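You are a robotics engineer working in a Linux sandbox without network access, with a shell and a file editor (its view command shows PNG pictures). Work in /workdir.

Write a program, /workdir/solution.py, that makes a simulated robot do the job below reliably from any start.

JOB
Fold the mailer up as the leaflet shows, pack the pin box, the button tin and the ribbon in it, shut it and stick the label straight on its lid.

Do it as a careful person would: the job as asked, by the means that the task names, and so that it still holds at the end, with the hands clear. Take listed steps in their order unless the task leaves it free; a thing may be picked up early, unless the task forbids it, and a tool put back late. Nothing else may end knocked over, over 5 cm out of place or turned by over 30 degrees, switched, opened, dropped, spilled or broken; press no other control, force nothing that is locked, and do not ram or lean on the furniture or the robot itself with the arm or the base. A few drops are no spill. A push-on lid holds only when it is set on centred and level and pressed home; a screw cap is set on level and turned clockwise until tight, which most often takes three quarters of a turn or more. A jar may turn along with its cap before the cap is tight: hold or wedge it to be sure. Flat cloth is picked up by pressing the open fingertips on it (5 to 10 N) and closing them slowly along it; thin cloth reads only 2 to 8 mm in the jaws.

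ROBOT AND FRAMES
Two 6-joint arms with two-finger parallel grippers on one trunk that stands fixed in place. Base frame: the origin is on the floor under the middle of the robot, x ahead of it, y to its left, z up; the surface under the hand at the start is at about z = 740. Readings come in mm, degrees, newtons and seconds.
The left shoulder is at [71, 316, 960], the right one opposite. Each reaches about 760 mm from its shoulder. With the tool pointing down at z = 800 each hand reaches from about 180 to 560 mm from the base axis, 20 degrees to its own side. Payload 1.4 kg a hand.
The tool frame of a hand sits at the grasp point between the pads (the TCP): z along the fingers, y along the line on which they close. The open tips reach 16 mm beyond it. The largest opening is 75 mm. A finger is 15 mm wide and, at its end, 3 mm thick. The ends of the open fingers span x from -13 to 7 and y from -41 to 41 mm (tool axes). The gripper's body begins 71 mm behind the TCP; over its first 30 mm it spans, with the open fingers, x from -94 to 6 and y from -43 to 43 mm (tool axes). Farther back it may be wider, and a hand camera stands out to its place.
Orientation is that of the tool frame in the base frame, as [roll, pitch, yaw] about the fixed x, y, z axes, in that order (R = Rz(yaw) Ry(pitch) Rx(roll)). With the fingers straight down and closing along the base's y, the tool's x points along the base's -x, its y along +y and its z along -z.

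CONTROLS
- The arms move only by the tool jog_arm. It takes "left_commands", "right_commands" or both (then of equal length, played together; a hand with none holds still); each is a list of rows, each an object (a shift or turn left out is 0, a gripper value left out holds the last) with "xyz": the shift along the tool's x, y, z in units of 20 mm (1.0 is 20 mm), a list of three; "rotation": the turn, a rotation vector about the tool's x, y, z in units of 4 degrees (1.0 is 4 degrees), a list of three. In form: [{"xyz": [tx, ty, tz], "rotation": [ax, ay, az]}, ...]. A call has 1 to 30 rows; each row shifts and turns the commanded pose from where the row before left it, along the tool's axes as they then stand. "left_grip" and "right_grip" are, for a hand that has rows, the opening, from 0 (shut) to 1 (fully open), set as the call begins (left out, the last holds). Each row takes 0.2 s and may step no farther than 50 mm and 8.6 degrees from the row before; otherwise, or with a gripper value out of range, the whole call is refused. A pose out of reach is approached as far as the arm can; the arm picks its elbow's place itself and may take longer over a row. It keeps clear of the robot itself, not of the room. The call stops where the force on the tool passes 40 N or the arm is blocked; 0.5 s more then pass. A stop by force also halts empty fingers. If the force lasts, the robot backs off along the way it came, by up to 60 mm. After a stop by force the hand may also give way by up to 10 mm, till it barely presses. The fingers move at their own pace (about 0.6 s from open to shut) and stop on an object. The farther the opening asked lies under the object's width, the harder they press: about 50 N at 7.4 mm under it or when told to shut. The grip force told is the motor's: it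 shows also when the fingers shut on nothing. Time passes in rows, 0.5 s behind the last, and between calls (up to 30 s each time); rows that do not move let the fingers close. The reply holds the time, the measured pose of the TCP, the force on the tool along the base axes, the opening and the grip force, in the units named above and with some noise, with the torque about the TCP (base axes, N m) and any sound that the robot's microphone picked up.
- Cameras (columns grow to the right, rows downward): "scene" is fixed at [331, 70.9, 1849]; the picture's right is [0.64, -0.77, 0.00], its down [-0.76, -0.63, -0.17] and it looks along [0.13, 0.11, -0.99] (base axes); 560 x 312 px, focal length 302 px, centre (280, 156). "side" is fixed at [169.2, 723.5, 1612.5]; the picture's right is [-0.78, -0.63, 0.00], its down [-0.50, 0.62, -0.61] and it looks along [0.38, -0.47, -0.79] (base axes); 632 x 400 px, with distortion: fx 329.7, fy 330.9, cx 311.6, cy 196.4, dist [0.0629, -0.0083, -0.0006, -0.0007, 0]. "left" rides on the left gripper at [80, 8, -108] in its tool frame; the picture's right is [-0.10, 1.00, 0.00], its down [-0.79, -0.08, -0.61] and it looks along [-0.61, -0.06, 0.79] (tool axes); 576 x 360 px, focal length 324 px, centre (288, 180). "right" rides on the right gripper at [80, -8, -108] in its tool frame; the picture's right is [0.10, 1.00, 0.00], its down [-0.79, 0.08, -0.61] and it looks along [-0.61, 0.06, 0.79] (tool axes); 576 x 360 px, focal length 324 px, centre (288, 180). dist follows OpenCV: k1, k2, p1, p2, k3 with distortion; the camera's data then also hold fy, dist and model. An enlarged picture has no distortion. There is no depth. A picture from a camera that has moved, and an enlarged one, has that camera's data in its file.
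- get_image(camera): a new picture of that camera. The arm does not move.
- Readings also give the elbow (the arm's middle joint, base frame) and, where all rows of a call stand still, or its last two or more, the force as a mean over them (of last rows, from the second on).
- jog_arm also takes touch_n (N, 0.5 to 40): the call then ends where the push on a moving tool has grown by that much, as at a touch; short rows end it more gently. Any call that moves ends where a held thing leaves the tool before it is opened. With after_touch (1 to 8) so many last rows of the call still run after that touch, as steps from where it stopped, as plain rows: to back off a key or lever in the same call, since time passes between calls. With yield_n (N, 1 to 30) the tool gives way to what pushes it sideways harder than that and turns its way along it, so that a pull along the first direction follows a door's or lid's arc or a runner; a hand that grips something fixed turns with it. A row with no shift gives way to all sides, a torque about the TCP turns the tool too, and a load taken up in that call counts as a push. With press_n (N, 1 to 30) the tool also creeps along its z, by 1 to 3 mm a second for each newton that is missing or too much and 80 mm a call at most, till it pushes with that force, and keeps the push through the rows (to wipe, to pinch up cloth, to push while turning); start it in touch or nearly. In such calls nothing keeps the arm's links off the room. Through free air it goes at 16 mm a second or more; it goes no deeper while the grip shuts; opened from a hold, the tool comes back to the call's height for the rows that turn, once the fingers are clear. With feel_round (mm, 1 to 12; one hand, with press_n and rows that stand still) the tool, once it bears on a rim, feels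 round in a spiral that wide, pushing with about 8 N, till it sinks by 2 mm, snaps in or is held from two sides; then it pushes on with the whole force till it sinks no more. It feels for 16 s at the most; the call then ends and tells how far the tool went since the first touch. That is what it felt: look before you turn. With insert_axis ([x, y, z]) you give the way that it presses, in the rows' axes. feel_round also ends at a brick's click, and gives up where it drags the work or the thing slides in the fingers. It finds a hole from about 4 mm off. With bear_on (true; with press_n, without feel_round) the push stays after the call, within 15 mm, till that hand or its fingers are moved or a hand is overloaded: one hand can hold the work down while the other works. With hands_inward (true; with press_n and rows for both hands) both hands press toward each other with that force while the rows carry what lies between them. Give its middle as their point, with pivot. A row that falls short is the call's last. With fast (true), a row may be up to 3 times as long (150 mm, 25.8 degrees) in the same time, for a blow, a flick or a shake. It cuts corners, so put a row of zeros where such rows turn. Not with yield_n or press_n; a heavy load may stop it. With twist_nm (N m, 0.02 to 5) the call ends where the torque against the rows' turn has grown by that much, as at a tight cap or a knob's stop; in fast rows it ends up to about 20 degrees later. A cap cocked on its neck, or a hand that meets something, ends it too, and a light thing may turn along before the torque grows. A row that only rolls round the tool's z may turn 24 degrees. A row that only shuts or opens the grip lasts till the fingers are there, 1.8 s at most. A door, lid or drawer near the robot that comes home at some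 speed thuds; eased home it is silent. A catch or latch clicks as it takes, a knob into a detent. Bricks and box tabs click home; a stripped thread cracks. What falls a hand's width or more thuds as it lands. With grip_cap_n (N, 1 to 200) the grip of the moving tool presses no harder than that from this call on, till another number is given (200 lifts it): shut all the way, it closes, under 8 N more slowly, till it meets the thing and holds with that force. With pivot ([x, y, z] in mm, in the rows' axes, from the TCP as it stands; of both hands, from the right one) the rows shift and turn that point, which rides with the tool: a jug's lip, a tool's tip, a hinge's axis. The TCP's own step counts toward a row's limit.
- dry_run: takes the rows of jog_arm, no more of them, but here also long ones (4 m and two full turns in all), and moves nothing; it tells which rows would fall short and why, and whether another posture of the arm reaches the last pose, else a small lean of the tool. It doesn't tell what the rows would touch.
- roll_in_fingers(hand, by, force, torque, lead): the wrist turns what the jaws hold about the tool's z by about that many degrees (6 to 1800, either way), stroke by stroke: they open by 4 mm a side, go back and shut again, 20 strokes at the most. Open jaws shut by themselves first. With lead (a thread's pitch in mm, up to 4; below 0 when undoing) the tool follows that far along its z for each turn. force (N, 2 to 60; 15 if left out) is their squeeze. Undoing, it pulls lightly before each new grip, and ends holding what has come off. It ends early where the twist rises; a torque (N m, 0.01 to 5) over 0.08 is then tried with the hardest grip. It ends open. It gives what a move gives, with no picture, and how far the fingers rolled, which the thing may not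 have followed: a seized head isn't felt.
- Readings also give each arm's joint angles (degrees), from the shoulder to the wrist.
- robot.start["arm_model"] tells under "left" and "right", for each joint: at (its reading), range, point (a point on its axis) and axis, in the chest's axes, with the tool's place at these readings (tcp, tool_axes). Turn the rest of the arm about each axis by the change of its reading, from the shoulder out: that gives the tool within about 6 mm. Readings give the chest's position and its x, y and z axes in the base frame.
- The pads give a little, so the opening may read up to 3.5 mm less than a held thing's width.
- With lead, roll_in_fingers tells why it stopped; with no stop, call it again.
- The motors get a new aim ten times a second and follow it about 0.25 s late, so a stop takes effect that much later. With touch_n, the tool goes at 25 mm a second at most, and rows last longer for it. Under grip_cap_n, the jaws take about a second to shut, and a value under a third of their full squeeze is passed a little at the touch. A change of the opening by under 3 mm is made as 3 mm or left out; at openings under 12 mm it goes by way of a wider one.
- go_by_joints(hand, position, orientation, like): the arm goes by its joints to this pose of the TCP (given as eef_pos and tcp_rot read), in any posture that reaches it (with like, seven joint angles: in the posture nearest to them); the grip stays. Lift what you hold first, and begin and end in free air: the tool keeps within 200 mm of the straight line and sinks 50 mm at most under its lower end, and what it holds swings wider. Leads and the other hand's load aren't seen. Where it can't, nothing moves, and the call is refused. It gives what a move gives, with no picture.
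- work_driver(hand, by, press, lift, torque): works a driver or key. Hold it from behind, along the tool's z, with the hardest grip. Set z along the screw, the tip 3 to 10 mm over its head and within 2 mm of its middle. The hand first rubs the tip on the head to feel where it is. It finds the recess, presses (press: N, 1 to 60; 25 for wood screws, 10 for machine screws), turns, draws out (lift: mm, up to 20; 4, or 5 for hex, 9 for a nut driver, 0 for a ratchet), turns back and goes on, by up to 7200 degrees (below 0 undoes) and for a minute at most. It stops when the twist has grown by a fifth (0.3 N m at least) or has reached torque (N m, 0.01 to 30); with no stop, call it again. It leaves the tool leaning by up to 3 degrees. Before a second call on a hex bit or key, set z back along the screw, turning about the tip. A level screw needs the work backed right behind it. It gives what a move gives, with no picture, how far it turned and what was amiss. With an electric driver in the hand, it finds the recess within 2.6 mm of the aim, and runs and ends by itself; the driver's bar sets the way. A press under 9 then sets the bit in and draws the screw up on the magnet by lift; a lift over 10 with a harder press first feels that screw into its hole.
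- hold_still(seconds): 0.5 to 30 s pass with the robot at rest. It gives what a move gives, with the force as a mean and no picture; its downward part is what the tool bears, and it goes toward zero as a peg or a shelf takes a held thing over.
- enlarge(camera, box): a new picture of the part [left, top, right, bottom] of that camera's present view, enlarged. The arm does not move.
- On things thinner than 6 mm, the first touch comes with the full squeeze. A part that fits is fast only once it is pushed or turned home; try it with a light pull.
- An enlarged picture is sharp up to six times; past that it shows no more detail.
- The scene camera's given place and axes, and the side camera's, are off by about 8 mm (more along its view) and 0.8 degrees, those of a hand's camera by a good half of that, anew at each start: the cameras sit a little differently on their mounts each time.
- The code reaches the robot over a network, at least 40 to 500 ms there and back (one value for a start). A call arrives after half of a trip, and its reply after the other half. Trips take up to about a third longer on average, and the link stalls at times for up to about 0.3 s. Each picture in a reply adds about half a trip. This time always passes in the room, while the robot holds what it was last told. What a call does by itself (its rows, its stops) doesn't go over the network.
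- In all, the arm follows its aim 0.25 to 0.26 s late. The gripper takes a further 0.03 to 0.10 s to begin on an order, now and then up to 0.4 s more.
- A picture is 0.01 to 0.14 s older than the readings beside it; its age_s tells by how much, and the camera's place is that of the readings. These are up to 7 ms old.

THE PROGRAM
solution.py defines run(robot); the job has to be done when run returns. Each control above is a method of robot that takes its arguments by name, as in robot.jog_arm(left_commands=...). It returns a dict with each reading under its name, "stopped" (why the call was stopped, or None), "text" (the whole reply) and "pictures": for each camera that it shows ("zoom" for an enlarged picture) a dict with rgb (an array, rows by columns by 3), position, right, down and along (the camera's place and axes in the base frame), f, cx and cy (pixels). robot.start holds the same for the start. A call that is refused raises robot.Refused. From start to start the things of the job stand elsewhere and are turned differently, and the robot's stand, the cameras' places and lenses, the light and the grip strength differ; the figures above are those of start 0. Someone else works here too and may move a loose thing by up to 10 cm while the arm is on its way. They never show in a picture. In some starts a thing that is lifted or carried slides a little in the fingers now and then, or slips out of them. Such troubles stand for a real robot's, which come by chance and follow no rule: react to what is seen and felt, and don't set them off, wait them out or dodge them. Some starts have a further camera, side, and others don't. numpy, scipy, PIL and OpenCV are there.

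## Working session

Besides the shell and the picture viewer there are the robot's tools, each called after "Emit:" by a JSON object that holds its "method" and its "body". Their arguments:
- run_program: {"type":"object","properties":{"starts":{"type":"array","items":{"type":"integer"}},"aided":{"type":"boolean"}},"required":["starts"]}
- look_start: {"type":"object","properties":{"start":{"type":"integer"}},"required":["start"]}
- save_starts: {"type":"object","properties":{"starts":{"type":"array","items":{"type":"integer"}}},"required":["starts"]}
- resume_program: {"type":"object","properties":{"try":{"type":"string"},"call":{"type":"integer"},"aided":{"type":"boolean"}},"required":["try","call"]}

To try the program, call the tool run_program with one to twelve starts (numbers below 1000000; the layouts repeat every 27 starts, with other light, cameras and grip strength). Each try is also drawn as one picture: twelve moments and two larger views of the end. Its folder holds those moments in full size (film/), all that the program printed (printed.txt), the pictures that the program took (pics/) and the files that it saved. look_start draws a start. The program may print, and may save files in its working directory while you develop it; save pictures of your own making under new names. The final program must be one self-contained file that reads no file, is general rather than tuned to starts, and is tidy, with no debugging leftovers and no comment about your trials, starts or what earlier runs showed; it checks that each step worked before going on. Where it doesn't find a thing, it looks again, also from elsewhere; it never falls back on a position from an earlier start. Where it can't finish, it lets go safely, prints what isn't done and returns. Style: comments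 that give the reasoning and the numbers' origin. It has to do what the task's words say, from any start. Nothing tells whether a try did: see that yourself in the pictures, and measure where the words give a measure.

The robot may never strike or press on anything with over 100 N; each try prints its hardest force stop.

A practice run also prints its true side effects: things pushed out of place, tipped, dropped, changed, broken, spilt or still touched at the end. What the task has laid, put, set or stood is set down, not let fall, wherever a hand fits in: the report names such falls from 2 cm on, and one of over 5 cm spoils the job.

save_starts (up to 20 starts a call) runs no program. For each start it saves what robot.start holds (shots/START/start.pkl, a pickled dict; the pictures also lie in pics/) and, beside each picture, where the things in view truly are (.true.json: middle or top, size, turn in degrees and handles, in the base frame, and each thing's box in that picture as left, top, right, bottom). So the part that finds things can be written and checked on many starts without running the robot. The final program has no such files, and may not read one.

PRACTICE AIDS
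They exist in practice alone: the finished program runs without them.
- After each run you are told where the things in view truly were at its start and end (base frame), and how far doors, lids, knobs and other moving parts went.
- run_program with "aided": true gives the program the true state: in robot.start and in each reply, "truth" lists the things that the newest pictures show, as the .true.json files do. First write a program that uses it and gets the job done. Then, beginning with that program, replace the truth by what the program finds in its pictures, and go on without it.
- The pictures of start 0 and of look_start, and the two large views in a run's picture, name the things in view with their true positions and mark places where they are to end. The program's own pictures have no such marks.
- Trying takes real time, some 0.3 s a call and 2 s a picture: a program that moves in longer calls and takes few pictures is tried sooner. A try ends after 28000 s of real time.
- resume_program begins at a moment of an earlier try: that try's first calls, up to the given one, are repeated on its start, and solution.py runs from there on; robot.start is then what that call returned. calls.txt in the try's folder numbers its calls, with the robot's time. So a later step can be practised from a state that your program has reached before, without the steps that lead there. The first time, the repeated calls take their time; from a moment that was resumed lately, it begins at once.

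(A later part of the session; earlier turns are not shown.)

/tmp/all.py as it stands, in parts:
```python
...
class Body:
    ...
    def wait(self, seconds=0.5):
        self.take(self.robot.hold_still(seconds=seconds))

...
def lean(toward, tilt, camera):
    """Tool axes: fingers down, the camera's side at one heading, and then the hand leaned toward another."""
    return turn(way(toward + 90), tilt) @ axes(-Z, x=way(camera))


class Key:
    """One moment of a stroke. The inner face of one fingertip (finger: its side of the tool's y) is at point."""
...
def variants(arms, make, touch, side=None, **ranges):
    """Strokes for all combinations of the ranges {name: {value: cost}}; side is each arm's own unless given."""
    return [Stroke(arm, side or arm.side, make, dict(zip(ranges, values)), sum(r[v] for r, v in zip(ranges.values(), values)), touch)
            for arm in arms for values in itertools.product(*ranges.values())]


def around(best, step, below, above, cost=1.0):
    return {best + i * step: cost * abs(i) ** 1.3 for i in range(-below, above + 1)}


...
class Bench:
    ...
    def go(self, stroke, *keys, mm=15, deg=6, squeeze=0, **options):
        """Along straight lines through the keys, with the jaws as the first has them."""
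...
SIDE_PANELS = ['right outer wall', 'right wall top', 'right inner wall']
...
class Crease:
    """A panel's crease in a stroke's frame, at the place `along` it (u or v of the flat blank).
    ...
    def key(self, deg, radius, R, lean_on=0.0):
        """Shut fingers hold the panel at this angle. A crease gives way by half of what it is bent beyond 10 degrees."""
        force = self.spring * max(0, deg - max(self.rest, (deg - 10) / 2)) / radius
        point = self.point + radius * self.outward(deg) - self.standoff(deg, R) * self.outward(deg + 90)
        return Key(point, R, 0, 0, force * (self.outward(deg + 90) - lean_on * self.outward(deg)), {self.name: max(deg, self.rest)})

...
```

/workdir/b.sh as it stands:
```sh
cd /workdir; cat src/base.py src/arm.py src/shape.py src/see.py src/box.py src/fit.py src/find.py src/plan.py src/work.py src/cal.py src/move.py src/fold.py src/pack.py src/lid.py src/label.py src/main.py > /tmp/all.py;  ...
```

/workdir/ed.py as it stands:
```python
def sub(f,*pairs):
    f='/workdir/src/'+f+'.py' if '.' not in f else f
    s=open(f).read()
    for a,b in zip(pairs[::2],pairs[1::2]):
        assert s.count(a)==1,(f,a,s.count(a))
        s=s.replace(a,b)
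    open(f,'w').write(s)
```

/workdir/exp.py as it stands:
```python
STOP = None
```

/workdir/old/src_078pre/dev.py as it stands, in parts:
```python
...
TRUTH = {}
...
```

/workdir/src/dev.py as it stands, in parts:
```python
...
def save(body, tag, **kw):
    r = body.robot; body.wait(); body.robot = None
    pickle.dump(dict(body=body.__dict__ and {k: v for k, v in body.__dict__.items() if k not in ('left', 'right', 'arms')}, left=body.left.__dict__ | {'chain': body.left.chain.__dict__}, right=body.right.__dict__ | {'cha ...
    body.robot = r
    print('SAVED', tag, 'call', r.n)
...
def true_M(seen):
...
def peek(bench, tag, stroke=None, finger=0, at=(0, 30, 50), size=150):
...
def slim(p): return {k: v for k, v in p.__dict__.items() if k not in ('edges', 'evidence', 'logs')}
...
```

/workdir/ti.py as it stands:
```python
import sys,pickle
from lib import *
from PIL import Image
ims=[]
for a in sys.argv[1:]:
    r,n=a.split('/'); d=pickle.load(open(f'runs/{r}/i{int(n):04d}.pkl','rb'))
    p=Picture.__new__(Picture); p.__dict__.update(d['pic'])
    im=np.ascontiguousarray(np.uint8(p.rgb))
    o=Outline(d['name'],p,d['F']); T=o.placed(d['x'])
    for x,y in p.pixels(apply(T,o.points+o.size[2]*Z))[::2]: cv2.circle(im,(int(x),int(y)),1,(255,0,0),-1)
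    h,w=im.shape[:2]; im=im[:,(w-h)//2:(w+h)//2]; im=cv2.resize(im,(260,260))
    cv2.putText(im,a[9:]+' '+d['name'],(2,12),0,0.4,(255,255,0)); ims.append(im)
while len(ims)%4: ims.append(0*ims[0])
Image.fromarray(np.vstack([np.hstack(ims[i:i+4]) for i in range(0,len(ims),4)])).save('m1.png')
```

```bash
cd /workdir && cat > e.py <<'E'
from ed import sub
sub('fold', '''    """Shut fingers lift the inner wall's edge, slide on to the outer wall and push that upright."""
''', '''    """Shut fingers get under the inner wall's edge, work on to the outer wall and push that upright.

    They stay low and advance between two lifts, unloaded: a fingertip that sticks to the inner wall only curls that up."""
''', '''        crease = Crease(bench.mailer, SIDE_PANELS[0], self.arm.side, 0)

        def make(toward, tilt, roll):
            R = lean(toward, tilt, toward + roll)
            keys = [Key((u, 0, z), R, 0) for u, z in ((245, 55), (232, 5), (198, 5), (188, 30), (155, 40))]
            keys += [crease.key(deg, 42, R) for deg in (65, 80, 90)]
            return keys + [Key((u, 0, z), R, 0, angles={SIDE_PANELS[0]: 50}) for u, z in ((150, 45), (190, 90))]

        strokes = variants([self.arm], make, SIDE_PANELS, toward=around(0, 15, 2, 2), tilt=around(55, 6, 2, 0), roll=around(-90, 30, 0, 2))
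''', '''        def make(toward, tilt, v):
            R, crease = lean(toward, tilt, toward - 90), Crease(bench.mailer, SIDE_PANELS[0], self.arm.side, v)
            keys = [Key((u, v, z), R, 0) for u, z in ((240, 55), (230, 5), (198, 5), (190, 18), (168, 4), (159, 16), (140, 8))]
            keys += [crease.key(deg, 42, R) for deg in (45, 65, 80, 90)]
            return keys + [Key((u, v, z), R, 0, angles={SIDE_PANELS[0]: 50}) for u, z in ((150, 45), (190, 90))]

        strokes = variants([self.arm], make, SIDE_PANELS, toward=around(0, 15, 2, 2), tilt=around(55, 6, 3, 0, 1.5), v=around(0, 12, 2, 0))
''', '''            bench.go(stroke, *keys[2:8], mm=10)
            bench.body.wait(4)
            peek(bench, f'{keys[7].point}', stroke) #dev
            bench.go(stroke, *keys[8:])
''', '''            bench.go(stroke, *keys[2:-2], mm=6)
            bench.body.wait(4)
            peek(bench, f'{keys[-3].point}', stroke) #dev
            bench.go(stroke, *keys[-2:])
''')
E
PYTHONPATH=. python3 e.py && sh b.sh; sed -n 38,219p src/see.py
```

```text
    def evidence(self):
        """1 on teal card, -1 on bare wood, 0 on whatever may hide either."""
        t, im = self.tealness()
        return np.float32(t > 0.2) - ((t < -0.15) & (im.mean(2) > 50))

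    def card_edges(self):
        """Points (to a fraction of a pixel) where card borders on wood: there the red is half way up."""
        t, im = self.tealness()
        k = np.ones((5, 5), np.uint8)
        near = (cv2.dilate(np.uint8(t > 0.2), k) & cv2.dilate(np.uint8((t < -0.05) & (im.mean(2) > 70)), k)) > 0
        hi, lo = cv2.dilate(im[..., 0], k), cv2.erode(im[..., 0], k)
        s, out = im[..., 0] - (hi + lo) / 2, []
        for dy, dx in ((0, 1), (1, 0)):
            cut = np.s_[:s.shape[0] - dy, :s.shape[1] - dx]
            a, b = s[cut], s[dy:, dx:]
            y, x = np.nonzero((a * b < 0) & near[cut] & (np.abs(a - b) > 0.12 * (hi - lo)[cut]))
            w = a[y, x] / (a[y, x] - b[y, x])
            out.append(np.c_[x + dx * w + 0.5, y + dy * w + 0.5])
        return np.vstack(out)

    def edges(self):
        """Rays to where teal card borders on anything redder (there the red is half way up), and which way that lies."""
        t, im = self.tealness()
        k, red = np.ones((5, 5), np.uint8), im[..., 0]
        hi, lo = cv2.dilate(red, k), cv2.erode(red, k)
        near = (cv2.dilate(t, k) > 0.25) & (cv2.erode(t, k) < 0.4 * cv2.dilate(t, k)) & (hi - lo > 18)
        slope = np.dstack([ndimage.gaussian_filter(red, 1.3, order=order) for order in ((0, 1), (1, 0))])
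        s, px, normals = red - (hi + lo) / 2, [], []
        for dy, dx in ((0, 1), (1, 0)):
            cut = np.s_[:s.shape[0] - dy, :s.shape[1] - dx]
            a, b = s[cut], s[dy:, dx:]
            y, x = np.nonzero((a * b < 0) & (near & (np.abs(slope[..., dy]) > np.abs(slope[..., dx])))[cut] & (np.abs(a - b) > 0.12 * (hi - lo)[cut]))
            w = a[y, x] / (a[y, x] - b[y, x])
            px.append(np.c_[x + dx * w + 0.5, y + dy * w + 0.5])
            normals.append(slope[y, x] / np.linalg.norm(slope[y, x], axis=1, keepdims=True))
        px, normals = np.vstack(px), np.vstack(normals)
        some = np.random.default_rng(0).permutation(len(px))[:900]
        return self.rays(px[some]), normals[some]


# ---------------------------------------------------------------------------------------------- the blank
# The mailer's frame: origin on the table under the middle of the floor panel, x (u) to the right along the long
# side, y (v) toward the lid, z up. The cut was measured from pictures of the flat blank, in mm.

def quarter(cu, cv, r, a0, a1):
    return [(cu + r * cos(a), cv + r * sin(a)) for a in np.linspace(a0, a1, 7)]


def mirrored(half):
    return half + [(-u, v) for u, v in half[::-1]]


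EAR = [(90.5, 52.3), (131, 52.9), (134.6, 56.6), (134.6, 92.2), (110, 106.6), (90.5, 107.9)]
WING = [(82.6, 112.8), (97.7, 116.6), (109.3, 124), (122.6, 137.3), (133.8, 152.8), (133.8, 179.7), (82.6, 197.4)]
FLAP = [(77.3, 205)] + quarter(55.3, 237, 22, 0, 90)
FRONT = quarter(0, -110, 10, 90, 0) + [(90.5, -110)]
SIDE = [(90.5, 49.6), (155, 50.4), (155, 46.3), (220.2, 43.2)]
OUTLINE = mirrored(FRONT + [(u, -v) for u, v in EAR[::-1] + SIDE] + SIDE[::-1] + EAR + [(90.5, 110.5), (82.6, 110.5)]
                   + WING + [(82.6, 205)] + FLAP)
SLOT = [(84.3, -11), (89.3, -11), (89.3, 11), (84.3, 11)]


class Blank:
    """Signed distance from the flat blank's outline, and fits of pictures to it."""
    FINE, CORNER = 3, vec(320, 200)

    def __init__(self):
        mask = np.zeros((560 * self.FINE, 640 * self.FINE), np.uint8)
        for shape, value in ((OUTLINE, 1), (SLOT, 0), ([(-u, v) for u, v in SLOT], 0)):
            cv2.fillPoly(mask, [np.int32((np.array(shape) + self.CORNER) * self.FINE * 16 + 0.5)], value, shift=4)
        inside, outside = (cv2.distanceTransform(m, cv2.DIST_L2, cv2.DIST_MASK_PRECISE) for m in (mask, 1 - mask))
        self.field = cv2.GaussianBlur(outside - inside + 0.5, (0, 0), 1) / self.FINE

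    def distance(self, pts):
        return ndimage.map_coordinates(self.field, ((pts[:, :2] + self.CORNER) * self.FINE).T[::-1], output=float, order=1, mode='nearest')

    def misfit(self, camera, rays):
        """How far edge rays pass the outline (of the card's top or bottom face), in mm as seen from 250 mm."""
        d, o = rays @ camera[:3, :3].T, camera[:3, 3]
        reach = [(z - o[2]) / np.minimum(d[:, 2:], -0.05) for z in (CARD, 0)]
        return np.minimum(*[self.distance(o + d * t) for t in reach]) * 250 / reach[0][:, 0]

    def find(self, pic):
        """The blank's pose from a picture that shows most of it, and the share of edge points that agree."""
        n, parts, stats, _ = cv2.connectedComponentsWithStats(np.uint8(pic.tealness()[0] > 0.2))
        edges = pic.card_edges()
        if n < 2 or len(edges) < 50:
            return None, 0
        card = np.uint8(parts == 1 + np.argmax(stats[1:, 4]))
        edges = edges[cv2.dilate(card, np.ones((7, 7), np.uint8))[tuple(np.int32(edges).T[::-1])] > 0]
        pts = pic.on_level(edges, TABLE + CARD)[::max(1, len(edges) // 400)]
        middle = pic.on_level(np.argwhere(card)[::5, ::-1] + 0.5, TABLE + CARD).mean(0)
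        best = None
        for yaw in range(0, 360, 20):
            x = np.r_[(middle - turn(Z, yaw) @ vec(0, 55, 0))[:2], yaw]      # the area's middle is at v = 55
            for scale in (15, 3):
                fit = least_squares(lambda x: self.distance(apply(inv(on_table(*x)), pts)), x, loss='cauchy', f_scale=scale, max_nfev=20)
                x = fit.x
            if best is None or fit.cost < best.cost:
                best = fit
        return on_table(*best.x), np.mean(np.abs(best.fun) < 4)

    def place_camera(self, camera, rays):
        """The camera pose (in the mailer's frame) near the given one that fits best, and the share that agrees."""
        x = np.zeros(6)
        for scale in (12, 4, 1.5, 0.5):
            x = least_squares(lambda x: np.r_[self.misfit(camera @ nudge(x), rays), x * vec(1, 1, 1, 3, 3, 3) * scale / 40],
                              x, loss='cauchy', f_scale=scale, x_scale=[4, 4, 4, 1, 1, 1], max_nfev=25).x
        return camera @ nudge(x), np.abs(self.misfit(camera @ nudge(x), rays)) < 1


def on_table(x, y, yaw):
    return pose(vec(x, y, TABLE), turn(Z, yaw))


# ---------------------------------------------------------------------------------------------- calibration

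TIP_CORNERS = np.array([[5.3, -39, 15.5], [5.3, 39, 15.5]])     # of the open fingers, toward the camera; tool axes


def fingertips(pics, mount):
    """Where the two open fingertips show. They alone stay dark in all pictures of a hand."""
    green = np.percentile([p.rgb[..., 1] for p in pics], 80, axis=0).astype(np.float32)
    c = apply(inv(mount), TIP_CORNERS)
    out = []
    for x, y in np.int32(pics[0].centre + pics[0].f * c[:, :2] / c[:, 2:]):
        cut = cv2.resize(green[y - 40:y + 50, x - 45:x + 45], None, fx=4, fy=4, interpolation=cv2.INTER_CUBIC)
        level = (np.percentile(cut, 2) + np.median(cut[:80])) / 2
        n, parts, stats, _ = cv2.connectedComponentsWithStats(np.uint8(cut < level))
        if n < 2:
            return None
        rows, cols = np.nonzero(parts == 1 + np.argmax(stats[1:, 4]))
        top = rows < rows.min() + 8
        out.append([x - 45 + (cols[top].mean() + 0.5) / 4, y - 40 + (rows[top].mean() + 0.5) / 4])
    return np.array(out)


def adjust(blank, views, M):
    """Fit the blank's pose and each arm's errors (see Arm.corrected) to views {arm: pictures of the flat blank}.

    Gives these and the misfit that is left, which is about 1 where all is well."""
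    seen, tips = {}, {}
    for arm, pics in views.items():
        tips[arm], seen[arm] = fingertips(pics, arm.mount), []
        for pic in pics:
            rays = pic.rays(pic.card_edges())
            rays = rays[::max(1, len(rays) // 350)]
            if len(rays) < 100:
                continue
            camera, good = blank.place_camera(inv(M) @ pic.T, rays)
            if good.mean() > 0.6:
                # What the view tells about its camera's pose, as a weight; play in the joints limits it.
                J = np.array([blank.misfit(camera @ nudge(e), rays[good]) - blank.misfit(camera @ nudge(-e), rays[good])
                              for e in 0.1 * np.eye(6)]).T / 0.2 / 0.6
                spread = np.linalg.inv(J.T @ J + 1e-4 * np.eye(6)) + np.diag(vec(0.5, 0.5, 0.5, 0.12, 0.12, 0.12) ** 2)
                seen[arm].append((pic.q + FLEX * arm.chain.weight(pic.q), inv(camera), np.linalg.cholesky(np.linalg.inv(spread)).T))
        if len(seen[arm]) < 4:
            return M, [], np.inf
    # Expected sizes of the errors, from the robot's description: motor zeros in degrees, the mount, the base.
    usual = vec(1, 0.7, 0.7, 1.5, 2, 2, 5, 5, 8, 0.5, 0.5, 0.5, 4, 4, 4, 0.7, 0.7, 0.1)

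    def unpack(x):
        return M @ pose([x[0], x[1], 0], turn(Z, x[2])), x[3:].reshape(len(seen), -1) * usual

    def residuals(x):
        blank_pose, errors = unpack(x)
        out = [x[3:]]
        for (arm, views_of_arm), e in zip(seen.items(), errors):
            offset, mount, base = arm.corrected(e)
            for q, camera, weight in views_of_arm:
                D = camera @ inv(blank_pose) @ base @ arm.chain.fk(q + offset) @ mount
                out.append(weight @ np.r_[D[:3, 3], np.degrees(cv2.Rodrigues(D[:3, :3])[0].ravel())])
            if tips[arm] is not None:
                c, pic = apply(inv(mount), TIP_CORNERS), views[arm][0]
                out.append((pic.centre + pic.f * c[:, :2] / c[:, 2:] - tips[arm]).ravel() / 0.4)
        return np.concatenate(out)

    fit = least_squares(residuals, np.zeros(3 + len(usual) * len(seen)))
    fit = least_squares(residuals, fit.x, loss='soft_l1', f_scale=2.5)
    M, errors = unpack(fit.x)
    return M, errors, np.sqrt(np.mean(fit.fun ** 2))
```

```bash
cd /workdir && cat > e.py <<'E'
from ed import sub
sub('cal', """        if unmoved and misfit < 2.5:
""", """        save(body, 'views', views=[[slim(p) for p in views[arm]] for arm in body.arms], M=bench.mailer.M, true='mailer' in TRUTH and true_M(TRUTH)) #dev
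        if unmoved and misfit < 3.5:
""")
E
PYTHONPATH=. python3 e.py && echo "STOP = 0" > exp.py && sh b.sh && sed -n 1,37p src/see.py && grep -n "def look" -A22 src/arm.py && grep -n "def corrected" -A8 src/arm.py
```

```text
# ---------------------------------------------------------------------------------------------- pictures

TABLE = 740.0
CARD = 3.0


class Picture:
    def __init__(self, data):
        self.rgb, self.f, self.centre = data['rgb'], data['f'], vec(data['cx'], data['cy'])
        R = Rot.from_matrix(np.column_stack([data['right'], data['down'], data['along']])).as_matrix()
        self.T = pose(data['position'], R)
        self.size = vec(*self.rgb.shape[1::-1])

    def pixels(self, pts):
        p = apply(inv(self.T), pts)
        return self.centre + self.f * p[..., :2] / np.maximum(p[..., 2:], 1)

    def rays(self, px):
        px = np.asarray(px, float)
        return np.concatenate([(px - self.centre) / self.f, np.ones(px.shape[:-1] + (1,))], -1)

    def on_level(self, px, z):
        d = self.rays(px) @ self.T[:3, :3].T
        return self.T[:3, 3] + d * (z - self.T[2, 3]) / np.minimum(d[..., 2:], -0.02)

    def logs(self):
        return np.log(cv2.GaussianBlur(self.rgb.astype(np.float32), (0, 0), 0.7) + 12).transpose(2, 0, 1)

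    def tealness(self):
        """Over 0.2 on the card, under -0.1 on the wood, in light and in shadow."""
        im = cv2.GaussianBlur(self.rgb.astype(np.float32), (0, 0), 0.7)
        return ((im[..., 1] + im[..., 2]) / 2 - im[..., 0]) / (im.mean(2) + 15), im

199:    def look(self, camera, box=None):
200-        """A new picture, with the calibrated place of its camera."""
201-        arm = getattr(self, camera, None)
202-        if box is None:
203-            pic = Picture(self.robot.get_image(camera=camera)['pictures'][camera])
204-        else:
205-            pic = Picture(self.robot.enlarge(camera=camera, box=[int(round(b)) for b in box])['pictures']['zoom'])
206-        if arm:
207-            pic.q = arm.q.copy()
208-        pic.T = self.eye(camera)
209-        pic.doubts = vec(2, 2, 2, 0.5, 0.5, 0.5) if arm else np.full(6, 1e-3)     # mm and degrees that the camera may be off
210-        return pic
211-
212-    def close_up(self, camera, pts, margin=30):
213-        """An enlarged picture of these points and that many mm around them."""
214-        pic = Picture(self.robot.start['pictures'][camera])
215-        pic.T = self.eye(camera)
216-        px, pad = pic.pixels(pts), margin * pic.f / np.linalg.norm(pts.mean(0) - pic.T[:3, 3])
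217-        half = pic.size * np.clip(((np.ptp(px, axis=0) / 2 + pad) / pic.size).max(), 1 / 12, 1 / 2)
218-        middle = np.clip((px.min(0) + px.max(0)) / 2, half, pic.size - half)
219-        return self.look(camera, np.r_[middle - half, middle + half])
41:    def corrected(self, errors):
42-        """Offset, mount and base with these errors, six for each."""
43-        shoulder = pose(self.chain.point[0])
44-        return errors[:6], self.mount @ nudge(errors[6:12]), shoulder @ nudge(errors[12:]) @ inv(shoulder)
45-
46-    def bend(self, q):
47-        return self.offset + FLEX * self.chain.weight(q)
48-
49-    def tool(self, q):
```

Emit:
{"method": "run_program", "body": {"starts": [119,113,200,201,202,203,204,205,206,207,208,209], "aided": true}}

```text
start 119: the program ran to its end; ended at 141 s after 76 calls; force stops 0; side effects: none; picture: runs/085_start119/film.png
truly, at the start (base frame, mm): mailer middle [420.0, 94.0, 741.0], turned -68.0 degrees; pin box middle [541.0, 493.0, 756.0], turned -27.0 degrees; mailer inside top [423.0, 95.0, 743.0], turned -68.0 degrees; button tin middle [499.0, 427.0, 756.0], turned -45.0 degrees; ribbon middle [583.0, 558.0, 756.0], turned -13.0 degrees; label middle [607.0, -64.0, 815.0], turned -55.0 degrees; mailer right inner wall middle [490.0, -83.0, 741.0], turned to -0.0 degrees (shut 90.0, open 0.0); mailer right front ear middle [388.0, -38.0, 741.0], turned to -0.0 degrees (shut 90.0, open 0.0); mailer left inner wall middle [349.0, 271.0, 741.0], turned to -0.0 degrees (shut 90.0, open 0.0); mailer right wall top middle [478.0, -53.0, 741.0], turned to -0.0 degrees (shut 90.0, open 0.0); mailer right outer wall middle [465.0, -21.0, 741.0], turned to -0.0 degrees (shut 90.0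, open 0.0); mailer left wall top middle [361.0, 241.0, 741.0], turned to -0.0 degrees (shut 90.0, open 0.0); parts board middle [541.0, 493.0, 744.0], turned -33.0 degrees
truly, at the end (base frame, mm): mailer middle [420.0, 94.0, 741.0], turned -68.0 degrees; pin box middle [541.0, 493.0, 756.0], turned -27.0 degrees; mailer inside top [423.0, 95.0, 743.0], turned -68.0 degrees; button tin middle [499.0, 427.0, 756.0], turned -45.0 degrees; ribbon middle [583.0, 558.0, 756.0], turned -13.0 degrees; label middle [607.0, -64.0, 815.0], turned -55.0 degrees; mailer left inner wall middle [349.0, 271.0, 741.0], turned to -0.0 degrees (shut 90.0, open 0.0); mailer left wall top middle [361.0, 241.0, 741.0], turned to -0.0 degrees (shut 90.0, open 0.0); mailer left outer wall middle [374.0, 209.0, 741.0], turned to -0.0 degrees (shut 90.0, open 0.0); mailer left back ear middle [451.0, 226.0, 741.0], turned to 0.0 degrees (shut 90.0, open 0.0); parts board middle [541.0, 493.0, 744.0], turned -33.0 degrees; mailer left front ear middle [306.0, 169.0, 741.0], turned to -0.0 degrees (shut 90.0, open 0.0); mailer left lid wing middle [527.0, 249.0, 741.0], turned to 0.0 degrees (shut 90.0, open 0.0); mailer right inner wall middle [490.0, -83.0, 741.0], turned to -0.0 degrees (shut 90.0, open 0.0); mailer right front ear middle [388.0, -38.0, 741.0], turned to -0.0 degrees (shut 90.0, open 0.0); mailer right wall top middle [478.0, -53.0, 741.0], turned to -0.0 degrees (shut 90.0, open 0.0)
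truly, parts that move: mailer right inner wall turns from 90 (shut) to 0 (open) degrees: -0 at the start, -0 to -0 on the way, -0 at the end; mailer right front ear turns from 90 (shut) to 0 (open) degrees: -0 at the start, -0 to -0 on the way, -0 at the end; mailer left inner wall turns from 90 (shut) to 0 (open) degrees: -0 at the start, -0 to -0 on the way, -0 at the end; mailer right wall top turns from 90 (shut) to 0 (open) degrees: -0 at the start, -0 to -0 on the way, -0 at the end; mailer right outer wall turns from 90 (shut) to 0 (open) degrees: -0 at the start, -0 to -0 on the way, -0 at the end; mailer left wall top turns from 90 (shut) to 0 (open) degrees: -0 at the start, -0 to -0 on the way, -0 at the end; mailer left outer wall turns from 90 (shut) to 0 (open) degrees: -0 at the start, -0 to -0 on the way, -0 at the end; mailer left back ear turns from 90 (shut) to 0 (open) degrees: 0 at the start, 0 to 0 on the way, 0 at the end
Done: the mailer is folded, packed, shut and labelled.

start 113: the program ran to its end; ended at 129 s after 76 calls; force stops 0; side effects: none; picture: runs/085_start113/film.png
truly, at the start (base frame, mm): mailer middle [362.0, 95.0, 741.0], turned -105.0 degrees; pin box middle [592.0, 403.0, 756.0], turned 53.0 degrees; mailer inside top [366.0, 94.0, 743.0], turned -105.0 degrees; button tin middle [649.0, 350.0, 756.0], turned 35.0 degrees; ribbon middle [535.0, 456.0, 756.0], turned 67.0 degrees; label middle [527.0, -161.0, 815.0], turned -96.0 degrees; mailer right wall top middle [320.0, -57.0, 741.0], turned to -0.0 degrees (shut 90.0, open 0.0); mailer right front ear middle [257.0, 8.0, 741.0], turned to -0.0 degrees (shut 90.0, open 0.0); mailer right outer wall middle [329.0, -25.0, 741.0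], turned to -0.0 degrees (shut 90.0, open 0.0); mailer right inner wall middle [311.0, -89.0, 741.0], turned to -0.0 degrees (shut 90.0, open 0.0); mailer right back ear middle [408.0, -33.0, 741.0], turned to 0.0 degrees (shut 90.0, open 0.0); mailer front wall middle [286.0, 116.0, 741.0], turned to -0.0 degrees (shut 90.0, open 0.0); mailer left front ear middle [317.0, 223.0, 741.0], turned to -0.0 degrees (shut 90.0, open 0.0); mailer left inner wall middle [413.0, 279.0, 741.0], turned to -0.0 degrees (shut 90.0, open 0.0); mailer left wall top middle [404.0, 247.0, 741.0], turned to -0.0 degrees (shut 90.0, open 0.0); mailer back wall middle [439.0, 74.0, 741.0], turned to -0.0 degrees (shut 90.0, open 0.0)
truly, at the end (base frame, mm): mailer middle [362.0, 95.0, 741.0], turned -105.0 degrees; pin box middle [592.0, 403.0, 756.0], turned 53.0 degrees; mailer inside top [366.0, 94.0, 743.0], turned -105.0 degrees; button tin middle [649.0, 350.0, 756.0], turned 35.0 degrees; ribbon middle [535.0, 456.0, 756.0], turned 67.0 degrees; label middle [527.0, -161.0, 815.0], turned -96.0 degrees; mailer left inner wall middle [413.0, 279.0, 741.0], turned to -0.0 degrees (shut 90.0, open 0.0); mailer left front ear middle [317.0, 223.0, 741.0], turned to -0.0 degrees (shut 90.0, open 0.0); mailer left wall top middle [404.0, 247.0, 741.0], turned to -0.0 degrees (shut 90.0, open 0.0); mailer right inner wall middle [311.0, -89.0, 741.0], turned to -0.0 degrees (shut 90.0, open 0.0); mailer left outer wall middle [395.0, 214.0, 741.0], turned to -0.0 degrees (shut 90.0, open 0.0); mailer right wall top middle [320.0, -57.0, 741.0], turned to -0.0 degrees (shut 90.0, open 0.0); label feeder middle [569.0, -166.0, 777.0], turned -96.0 degrees; mailer right outer wall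 middle [329.0, -25.0, 741.0], turned to -0.0 degrees (shut 90.0, open 0.0); mailer right back ear middle [408.0, -33.0, 741.0], turned to 0.0 degrees (shut 90.0, open 0.0); mailer left back ear middle [467.0, 181.0, 741.0], turned to 0.0 degrees (shut 90.0, open 0.0)
truly, parts that move: mailer right wall top turns from 90 (shut) to 0 (open) degrees: -0 at the start, -0 to -0 on the way, -0 at the end; mailer right front ear turns from 90 (shut) to 0 (open) degrees: -0 at the start, -0 to -0 on the way, -0 at the end; mailer right outer wall turns from 90 (shut) to 0 (open) degrees: -0 at the start, -0 to -0 on the way, -0 at the end; mailer right inner wall turns from 90 (shut) to 0 (open) degrees: -0 at the start, -0 to -0 on the way, -0 at the end; mailer right back ear turns from 90 (shut) to 0 (open) degrees: 0 at the start, 0 to 0 on the way, 0 at the end; mailer front wall turns from 90 (shut) to 0 (open) degrees: -0 at the start, -0 to -0 on the way, -0 at the end; mailer left front ear turns from 90 (shut) to 0 (open) degrees: -0 at the start, -0 to -0 on the way, -0 at the end; mailer left inner wall turns from 90 (shut) to 0 (open) degrees: -0 at the start, -0 to -0 on the way, -0 at the end
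Done: the mailer is folded, packed, shut and labelled.

start 200: the program ran to its end; ended at 141 s after 79 calls; force stops 0; side effects: none; picture: runs/085_start200/film.png
truly, at the start (base frame, mm): mailer middle [420.0, 94.0, 741.0], turned -68.0 degrees; pin box middle [541.0, 493.0, 756.0], turned -27.0 degrees; mailer inside top [423.0, 95.0, 743.0], turned -68.0 degrees; button tin middle [499.0, 427.0, 756.0], turned -45.0 degrees; ribbon middle [583.0, 558.0, 756.0], turned -13.0 degrees; label middle [607.0, -64.0, 815.0], turned -55.0 degrees; mailer right inner wall middle [490.0, -83.0, 741.0], turned to -0.0 degrees (shut 90.0, open 0.0); mailer right front ear middle [388.0, -38.0, 741.0], turned to -0.0 degrees (shut 90.0, open 0.0); mailer right wall top middle [478.0, -53.0, 741.0], turned to -0.0 degrees (shut 90.0, open 0.0); mailer left inner wall middle [349.0, 271.0, 741.0], turned to -0.0 degrees (shut 90.0, open 0.0); mailer right outer wall middle [465.0, -21.0, 741.0], turned to -0.0 degrees (shut 90.0, open 0.0); mailer left wall top middle [361.0, 241.0, 741.0], turned to -0.0 degrees (shut 90.0, open 0.0)
truly, at the end (base frame, mm): mailer middle [420.0, 94.0, 741.0], turned -68.0 degrees; pin box middle [541.0, 493.0, 756.0], turned -27.0 degrees; mailer inside top [423.0, 95.0, 743.0], turned -68.0 degrees; button tin middle [499.0, 427.0, 756.0], turned -45.0 degrees; ribbon middle [583.0, 558.0, 756.0], turned -13.0 degrees; label middle [607.0, -64.0, 815.0], turned -55.0 degrees; mailer left front ear middle [306.0, 169.0, 741.0], turned to -0.0 degrees (shut 90.0, open 0.0); mailer left wall top middle [361.0, 241.0, 741.0], turned to -0.0 degrees (shut 90.0, open 0.0); mailer left inner wall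 middle [349.0, 271.0, 741.0], turned to -0.0 degrees (shut 90.0, open 0.0); mailer left outer wall middle [374.0, 209.0, 741.0], turned to -0.0 degrees (shut 90.0, open 0.0); mailer front wall middle [346.0, 65.0, 741.0], turned to 0.0 degrees (shut 90.0, open 0.0); mailer right front ear middle [388.0, -38.0, 741.0], turned to -0.0 degrees (shut 90.0, open 0.0); mailer left back ear middle [451.0, 226.0, 741.0], turned to 0.0 degrees (shut 90.0, open 0.0); mailer back wall middle [494.0, 123.0, 741.0], turned to -0.0 degrees (shut 90.0, open 0.0); mailer right wall top middle [478.0, -53.0, 741.0], turned to -0.0 degrees (shut 90.0, open 0.0); mailer right inner wall middle [490.0, -83.0, 741.0], turned to -0.0 degrees (shut 90.0, open 0.0)
truly, parts that move: mailer right inner wall turns from 90 (shut) to 0 (open) degrees: -0 at the start, -0 to -0 on the way, -0 at the end; mailer right front ear turns from 90 (shut) to 0 (open) degrees: -0 at the start, -0 to -0 on the way, -0 at the end; mailer right wall top turns from 90 (shut) to 0 (open) degrees: -0 at the start, -0 to -0 on the way, -0 at the end; mailer left inner wall turns from 90 (shut) to 0 (open) degrees: -0 at the start, -0 to -0 on the way, -0 at the end; mailer right outer wall turns from 90 (shut) to 0 (open) degrees: -0 at the start, -0 to -0 on the way, -0 at the end; mailer left wall top turns from 90 (shut) to 0 (open) degrees: -0 at the start, -0 to -0 on the way, -0 at the end; mailer left outer wall turns from 90 (shut) to 0 (open) degrees: -0 at the start, -0 to -0 on the way, -0 at the end; mailer left back ear turns from 90 (shut) to 0 (open) degrees: 0 at the start, 0 to 0 on the way, 0 at the end
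Done: the mailer is folded, packed, shut and labelled.

start 201: the program ran to its end; ended at 128 s after 76 calls; force stops 0; side effects: none; picture: runs/085_start201/film.png
truly, at the start (base frame, mm): mailer middle [306.0, -122.0, 741.0], turned -88.0 degrees; pin box middle [607.0, 114.0, 756.0], turned -78.0 degrees; mailer inside top [310.0, -122.0, 743.0], turned -88.0 degrees; button tin middle [529.0, 106.0, 756.0], turned -96.0 degrees; ribbon middle [684.0, 121.0, 756.0], turned -64.0 degrees; label middle [393.0, -500.0, 815.0], turned -84.0 degrees; mailer right back ear middle [389.0, -229.0, 741.0], turned to 0.0 degrees (shut 90.0, open 0.0); mailer right outer wall middle [312.0, -246.0, 741.0], turned to -0.0 degrees (shut 90.0, open 0.0); mailer back wall middle [386.0, -118.0, 741.0], turned to -0.0 degrees (shut 90.0, open 0.0); mailer right wall top middle [313.0, -279.0, 741.0], turned to -0.0 degrees (shut 90.0, open 0.0); mailer right lid wing middle [468.0, -219.0, 741.0], turned to 0.0 degrees (shut 90.0, open 0.0); mailer right front ear middle [233.0, -236.0, 741.0], turned to -0.0 degrees (shut 90.0, open 0.0); mailer right inner wall middle [314.0, -312.0, 741.0], turned to -0.0 degrees (shut 90.0, open 0.0); mailer lid middle [464.0, -115.0, 741.0], turned to -0.0 degrees (shut 90.0, open 0.0); mailer front wall middle [227.0, -125.0, 741.0], turned to 0.0 degrees (shut 90.0, open 0.0); mailer left back ear middle [379.0, -7.0, 741.0], turned to 0.0 degrees (shut 90.0, open 0.0)
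truly, at the end (base frame, mm): mailer middle [306.0, -122.0, 741.0], turned -88.0 degrees; pin box middle [607.0, 114.0, 756.0], turned -78.0 degrees; mailer inside top [310.0, -122.0, 743.0], turned -88.0 degrees; button tin middle [529.0, 106.0, 756.0], turned -96.0 degrees; ribbon middle [684.0, 121.0, 756.0], turned -64.0 degrees; label middle [393.0, -500.0, 815.0], turned -84.0 degrees; mailer right inner wall middle [314.0, -312.0, 741.0], turned to -0.0 degrees (shut 90.0, open 0.0); mailer right wall top middle [313.0, -279.0, 741.0], turned to -0.0 degrees (shut 90.0, open 0.0); mailer right outer wall middle [312.0, -246.0, 741.0], turned to -0.0 degrees (shut 90.0, open 0.0); mailer right front ear middle [233.0, -236.0, 741.0], turned to -0.0 degrees (shut 90.0, open 0.0); mailer right back ear middle [389.0, -229.0, 741.0], turned to 0.0 degrees (shut 90.0, open 0.0); label feeder middle [436.0, -496.0, 777.0], turned -84.0 degrees; mailer right lid wing middle [468.0, -219.0, 741.0], turned to 0.0 degrees (shut 90.0, open 0.0); mailer front wall middle [227.0, -125.0, 741.0], turned to 0.0 degrees (shut 90.0, open 0.0); mailer left inner wall middle [298.0, 69.0, 741.0], turned to -0.0 degrees (shut 90.0, open 0.0); mailer back wall middle [386.0, -118.0, 741.0], turned to -0.0 degrees (shut 90.0, open 0.0)
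truly, parts that move: mailer right back ear turns from 90 (shut) to 0 (open) degrees: 0 at the start, 0 to 0 on the way, 0 at the end; mailer right outer wall turns from 90 (shut) to 0 (open) degrees: -0 at the start, -0 to -0 on the way, -0 at the end; mailer back wall turns from 90 (shut) to 0 (open) degrees: -0 at the start, -0 to -0 on the way, -0 at the end; mailer right wall top turns from 90 (shut) to 0 (open) degrees: -0 at the start, -0 to -0 on the way, -0 at the end; mailer right lid wing turns from 90 (shut) to 0 (open) degrees: 0 at the start, 0 to 0 on the way, 0 at the end; mailer right front ear turns from 90 (shut) to 0 (open) degrees: -0 at the start, -0 to -0 on the way, -0 at the end; mailer right inner wall turns from 90 (shut) to 0 (open) degrees: -0 at the start, -0 to -0 on the way, -0 at the end; mailer lid turns from 90 (shut) to 0 (open) degrees: -0 at the start, -0 to -0 on the way, -0 at the end
Done: the mailer is folded, packed, shut and labelled.

start 202: the program ran to its end; ended at 140 s after 76 calls; force stops 0; side effects: none; picture: runs/085_start202/film.png
truly, at the start (base frame, mm): mailer middle [365.0, -22.0, 741.0], turned -98.0 degrees; pin box middle [522.0, 275.0, 756.0], turned -178.0 degrees; mailer inside top [369.0, -22.0, 743.0], turned -98.0 degrees; button tin middle [528.0, 353.0, 756.0], turned 164.0 degrees; ribbon middle [517.0, 197.0, 756.0], turned -164.0 degrees; label middle [535.0, -346.0, 815.0], turned -75.0 degrees; mailer right front ear middle [272.0, -120.0, 741.0], turned to -0.0 degrees (shut 90.0, open 0.0); mailer front wall middle [286.0, -10.0, 741.0], turned to 0.0 degrees (shut 90.0, open 0.0); mailer right outer wall middle [347.0, -144.0, 741.0], turned to -0.0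 degrees (shut 90.0, open 0.0); mailer right wall top middle [342.0, -178.0, 741.0], turned to -0.0 degrees (shut 90.0, open 0.0); mailer right inner wall middle [337.0, -210.0, 741.0], turned to -0.0 degrees (shut 90.0, open 0.0); mailer right back ear middle [426.0, -143.0, 741.0], turned to 0.0 degrees (shut 90.0, open 0.0); mailer left front ear middle [304.0, 100.0, 741.0], turned to -0.0 degrees (shut 90.0, open 0.0); mailer back wall middle [444.0, -33.0, 741.0], turned to -0.0 degrees (shut 90.0, open 0.0); mailer left outer wall middle [383.0, 101.0, 741.0], turned to -0.0 degrees (shut 90.0, open 0.0); mailer left wall top middle [388.0, 135.0, 741.0], turned to -0.0 degrees (shut 90.0, open 0.0)
truly, at the end (base frame, mm): mailer middle [365.0, -22.0, 741.0], turned -98.0 degrees; pin box middle [522.0, 275.0, 756.0], turned -178.0 degrees; mailer inside top [369.0, -22.0, 743.0], turned -98.0 degrees; button tin middle [528.0, 353.0, 756.0], turned 164.0 degrees; ribbon middle [517.0, 197.0, 756.0], turned -164.0 degrees; label middle [535.0, -346.0, 815.0], turned -75.0 degrees; mailer right inner wall middle [337.0, -210.0, 741.0], turned to -0.0 degrees (shut 90.0, open 0.0); mailer right wall top middle [342.0, -178.0, 741.0], turned to -0.0 degrees (shut 90.0, open 0.0); mailer right outer wall middle [347.0, -144.0, 741.0], turned to -0.0 degrees (shut 90.0, open 0.0); mailer left inner wall middle [392.0, 167.0, 741.0], turned to -0.0 degrees (shut 90.0, open 0.0); mailer right back ear middle [426.0, -143.0, 741.0], turned to 0.0 degrees (shut 90.0, open 0.0); mailer right front ear middle [272.0, -120.0, 741.0], turned to -0.0 degrees (shut 90.0, open 0.0); label feeder middle [577.0, -335.0, 777.0], turned -75.0 degrees; parts board middle [522.0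, 275.0, 744.0], turned 176.0 degrees; mailer left wall top middle [388.0, 135.0, 741.0], turned to -0.0 degrees (shut 90.0, open 0.0); mailer right lid wing middle [505.0, -147.0, 741.0], turned to 0.0 degrees (shut 90.0, open 0.0)
truly, parts that move: mailer right front ear turns from 90 (shut) to 0 (open) degrees: -0 at the start, -0 to -0 on the way, -0 at the end; mailer front wall turns from 90 (shut) to 0 (open) degrees: 0 at the start, 0 to 0 on the way, 0 at the end; mailer right outer wall turns from 90 (shut) to 0 (open) degrees: -0 at the start, -0 to -0 on the way, -0 at the end; mailer right wall top turns from 90 (shut) to 0 (open) degrees: -0 at the start, -0 to -0 on the way, -0 at the end; mailer right inner wall turns from 90 (shut) to 0 (open) degrees: -0 at the start, -0 to -0 on the way, -0 at the end; mailer right back ear turns from 90 (shut) to 0 (open) degrees: 0 at the start, 0 to 0 on the way, 0 at the end; mailer left front ear turns from 90 (shut) to 0 (open) degrees: -0 at the start, -0 to -0 on the way, -0 at the end; mailer back wall turns from 90 (shut) to 0 (open) degrees: -0 at the start, -0 to -0 on the way, -0 at the end
Done: the mailer is folded, packed, shut and labelled.

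start 203: the program ran to its end; ended at 160 s after 79 calls; force stops 0; side effects: none; picture: runs/085_start203/film.png
truly, at the start (base frame, mm): mailer middle [390.0, 88.0, 741.0], turned -99.0 degrees; pin box middle [473.0, 448.0, 756.0], turned -130.0 degrees; mailer inside top [394.0, 88.0, 743.0], turned -99.0 degrees; button tin middle [419.0, 504.0, 756.0], turned -148.0 degrees; ribbon middle [527.0, 391.0, 756.0], turned -116.0 degrees; label middle [628.0, -244.0, 815.0], turned -65.0 degrees; mailer right front ear middle [296.0, -10.0, 741.0], turned to -0.0 degrees (shut 90.0, open 0.0); mailer right outer wall middle [372.0, -34.0, 741.0], turned to -0.0 degrees (shut 90.0, open 0.0); mailer right wall top middle [367.0, -68.0, 741.0], turned to -0.0 degrees (shut 90.0, open 0.0); mailer right inner wall middle [362.0, -100.0, 741.0], turned to -0.0 degrees (shut 90.0, open 0.0); mailer front wall middle [312.0, 100.0, 741.0], turned to 0.0 degrees (shut 90.0, open 0.0); mailer right back ear middle [451.0, -33.0, 741.0], turned to 0.0 degrees (shut 90.0, open 0.0); mailer back wall middle [469.0, 77.0, 741.0], turned to -0.0 degrees (shut 90.0, open 0.0); mailer left front ear middle [330.0, 210.0, 741.0], turned to -0.0 degrees (shut 90.0, open 0.0); mailer right lid wing middle [530.0, -38.0, 741.0], turned to 0.0 degrees (shut 90.0, open 0.0); mailer left outer wall middle [409.0, 211.0, 741.0], turned to -0.0 degrees (shut 90.0, open 0.0)
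truly, at the end (base frame, mm): mailer middle [390.0, 88.0, 741.0], turned -99.0 degrees; pin box middle [473.0, 448.0, 756.0], turned -130.0 degrees; mailer inside top [394.0, 88.0, 743.0], turned -99.0 degrees; button tin middle [419.0, 504.0, 756.0], turned -148.0 degrees; ribbon middle [527.0, 391.0, 756.0], turned -116.0 degrees; label middle [628.0, -244.0, 815.0], turned -65.0 degrees; mailer left front ear middle [330.0, 210.0, 741.0], turned to -0.0 degrees (shut 90.0, open 0.0); mailer front wall middle [312.0, 100.0, 741.0], turned to 0.0 degrees (shut 90.0, open 0.0); mailer right inner wall middle [362.0, -100.0, 741.0], turned to -0.0 degrees (shut 90.0, open 0.0); mailer right front ear middle [296.0, -10.0, 741.0], turned to -0.0 degrees (shut 90.0, open 0.0); mailer right wall top middle [367.0, -68.0, 741.0], turned to -0.0 degrees (shut 90.0, open 0.0); mailer left outer wall middle [409.0, 211.0, 741.0], turned to -0.0 degrees (shut 90.0, open 0.0); mailer left wall top middle [414.0, 245.0, 741.0], turned to -0.0 degrees (shut 90.0, open 0.0); mailer right outer wall middle [372.0, -34.0, 741.0], turned to -0.0 degrees (shut 90.0, open 0.0); mailer left inner wall middle [419.0, 277.0, 741.0], turned to -0.0 degrees (shut 90.0, open 0.0); mailer left back ear middle [484.0, 187.0, 741.0], turned to 0.0 degrees (shut 90.0, open 0.0)
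truly, parts that move: mailer right front ear turns from 90 (shut) to 0 (open) degrees: -0 at the start, -0 to -0 on the way, -0 at the end; mailer right outer wall turns from 90 (shut) to 0 (open) degrees: -0 at the start, -0 to -0 on the way, -0 at the end; mailer right wall top turns from 90 (shut) to 0 (open) degrees: -0 at the start, -0 to -0 on the way, -0 at the end; mailer right inner wall turns from 90 (shut) to 0 (open) degrees: -0 at the start, -0 to -0 on the way, -0 at the end; mailer front wall turns from 90 (shut) to 0 (open) degrees: 0 at the start, 0 to 0 on the way, 0 at the end; mailer right back ear turns from 90 (shut) to 0 (open) degrees: 0 at the start, 0 to 0 on the way, 0 at the end; mailer back wall turns from 90 (shut) to 0 (open) degrees: -0 at the start, -0 to -0 on the way, -0 at the end; mailer left front ear turns from 90 (shut) to 0 (open) degrees: -0 at the start, -0 to -0 on the way, -0 at the end
Done: the mailer is folded, packed, shut and labelled.

start 204: the program ran to its end; ended at 143 s after 77 calls; force stops 0; side effects: none; picture: runs/085_start204/film.png
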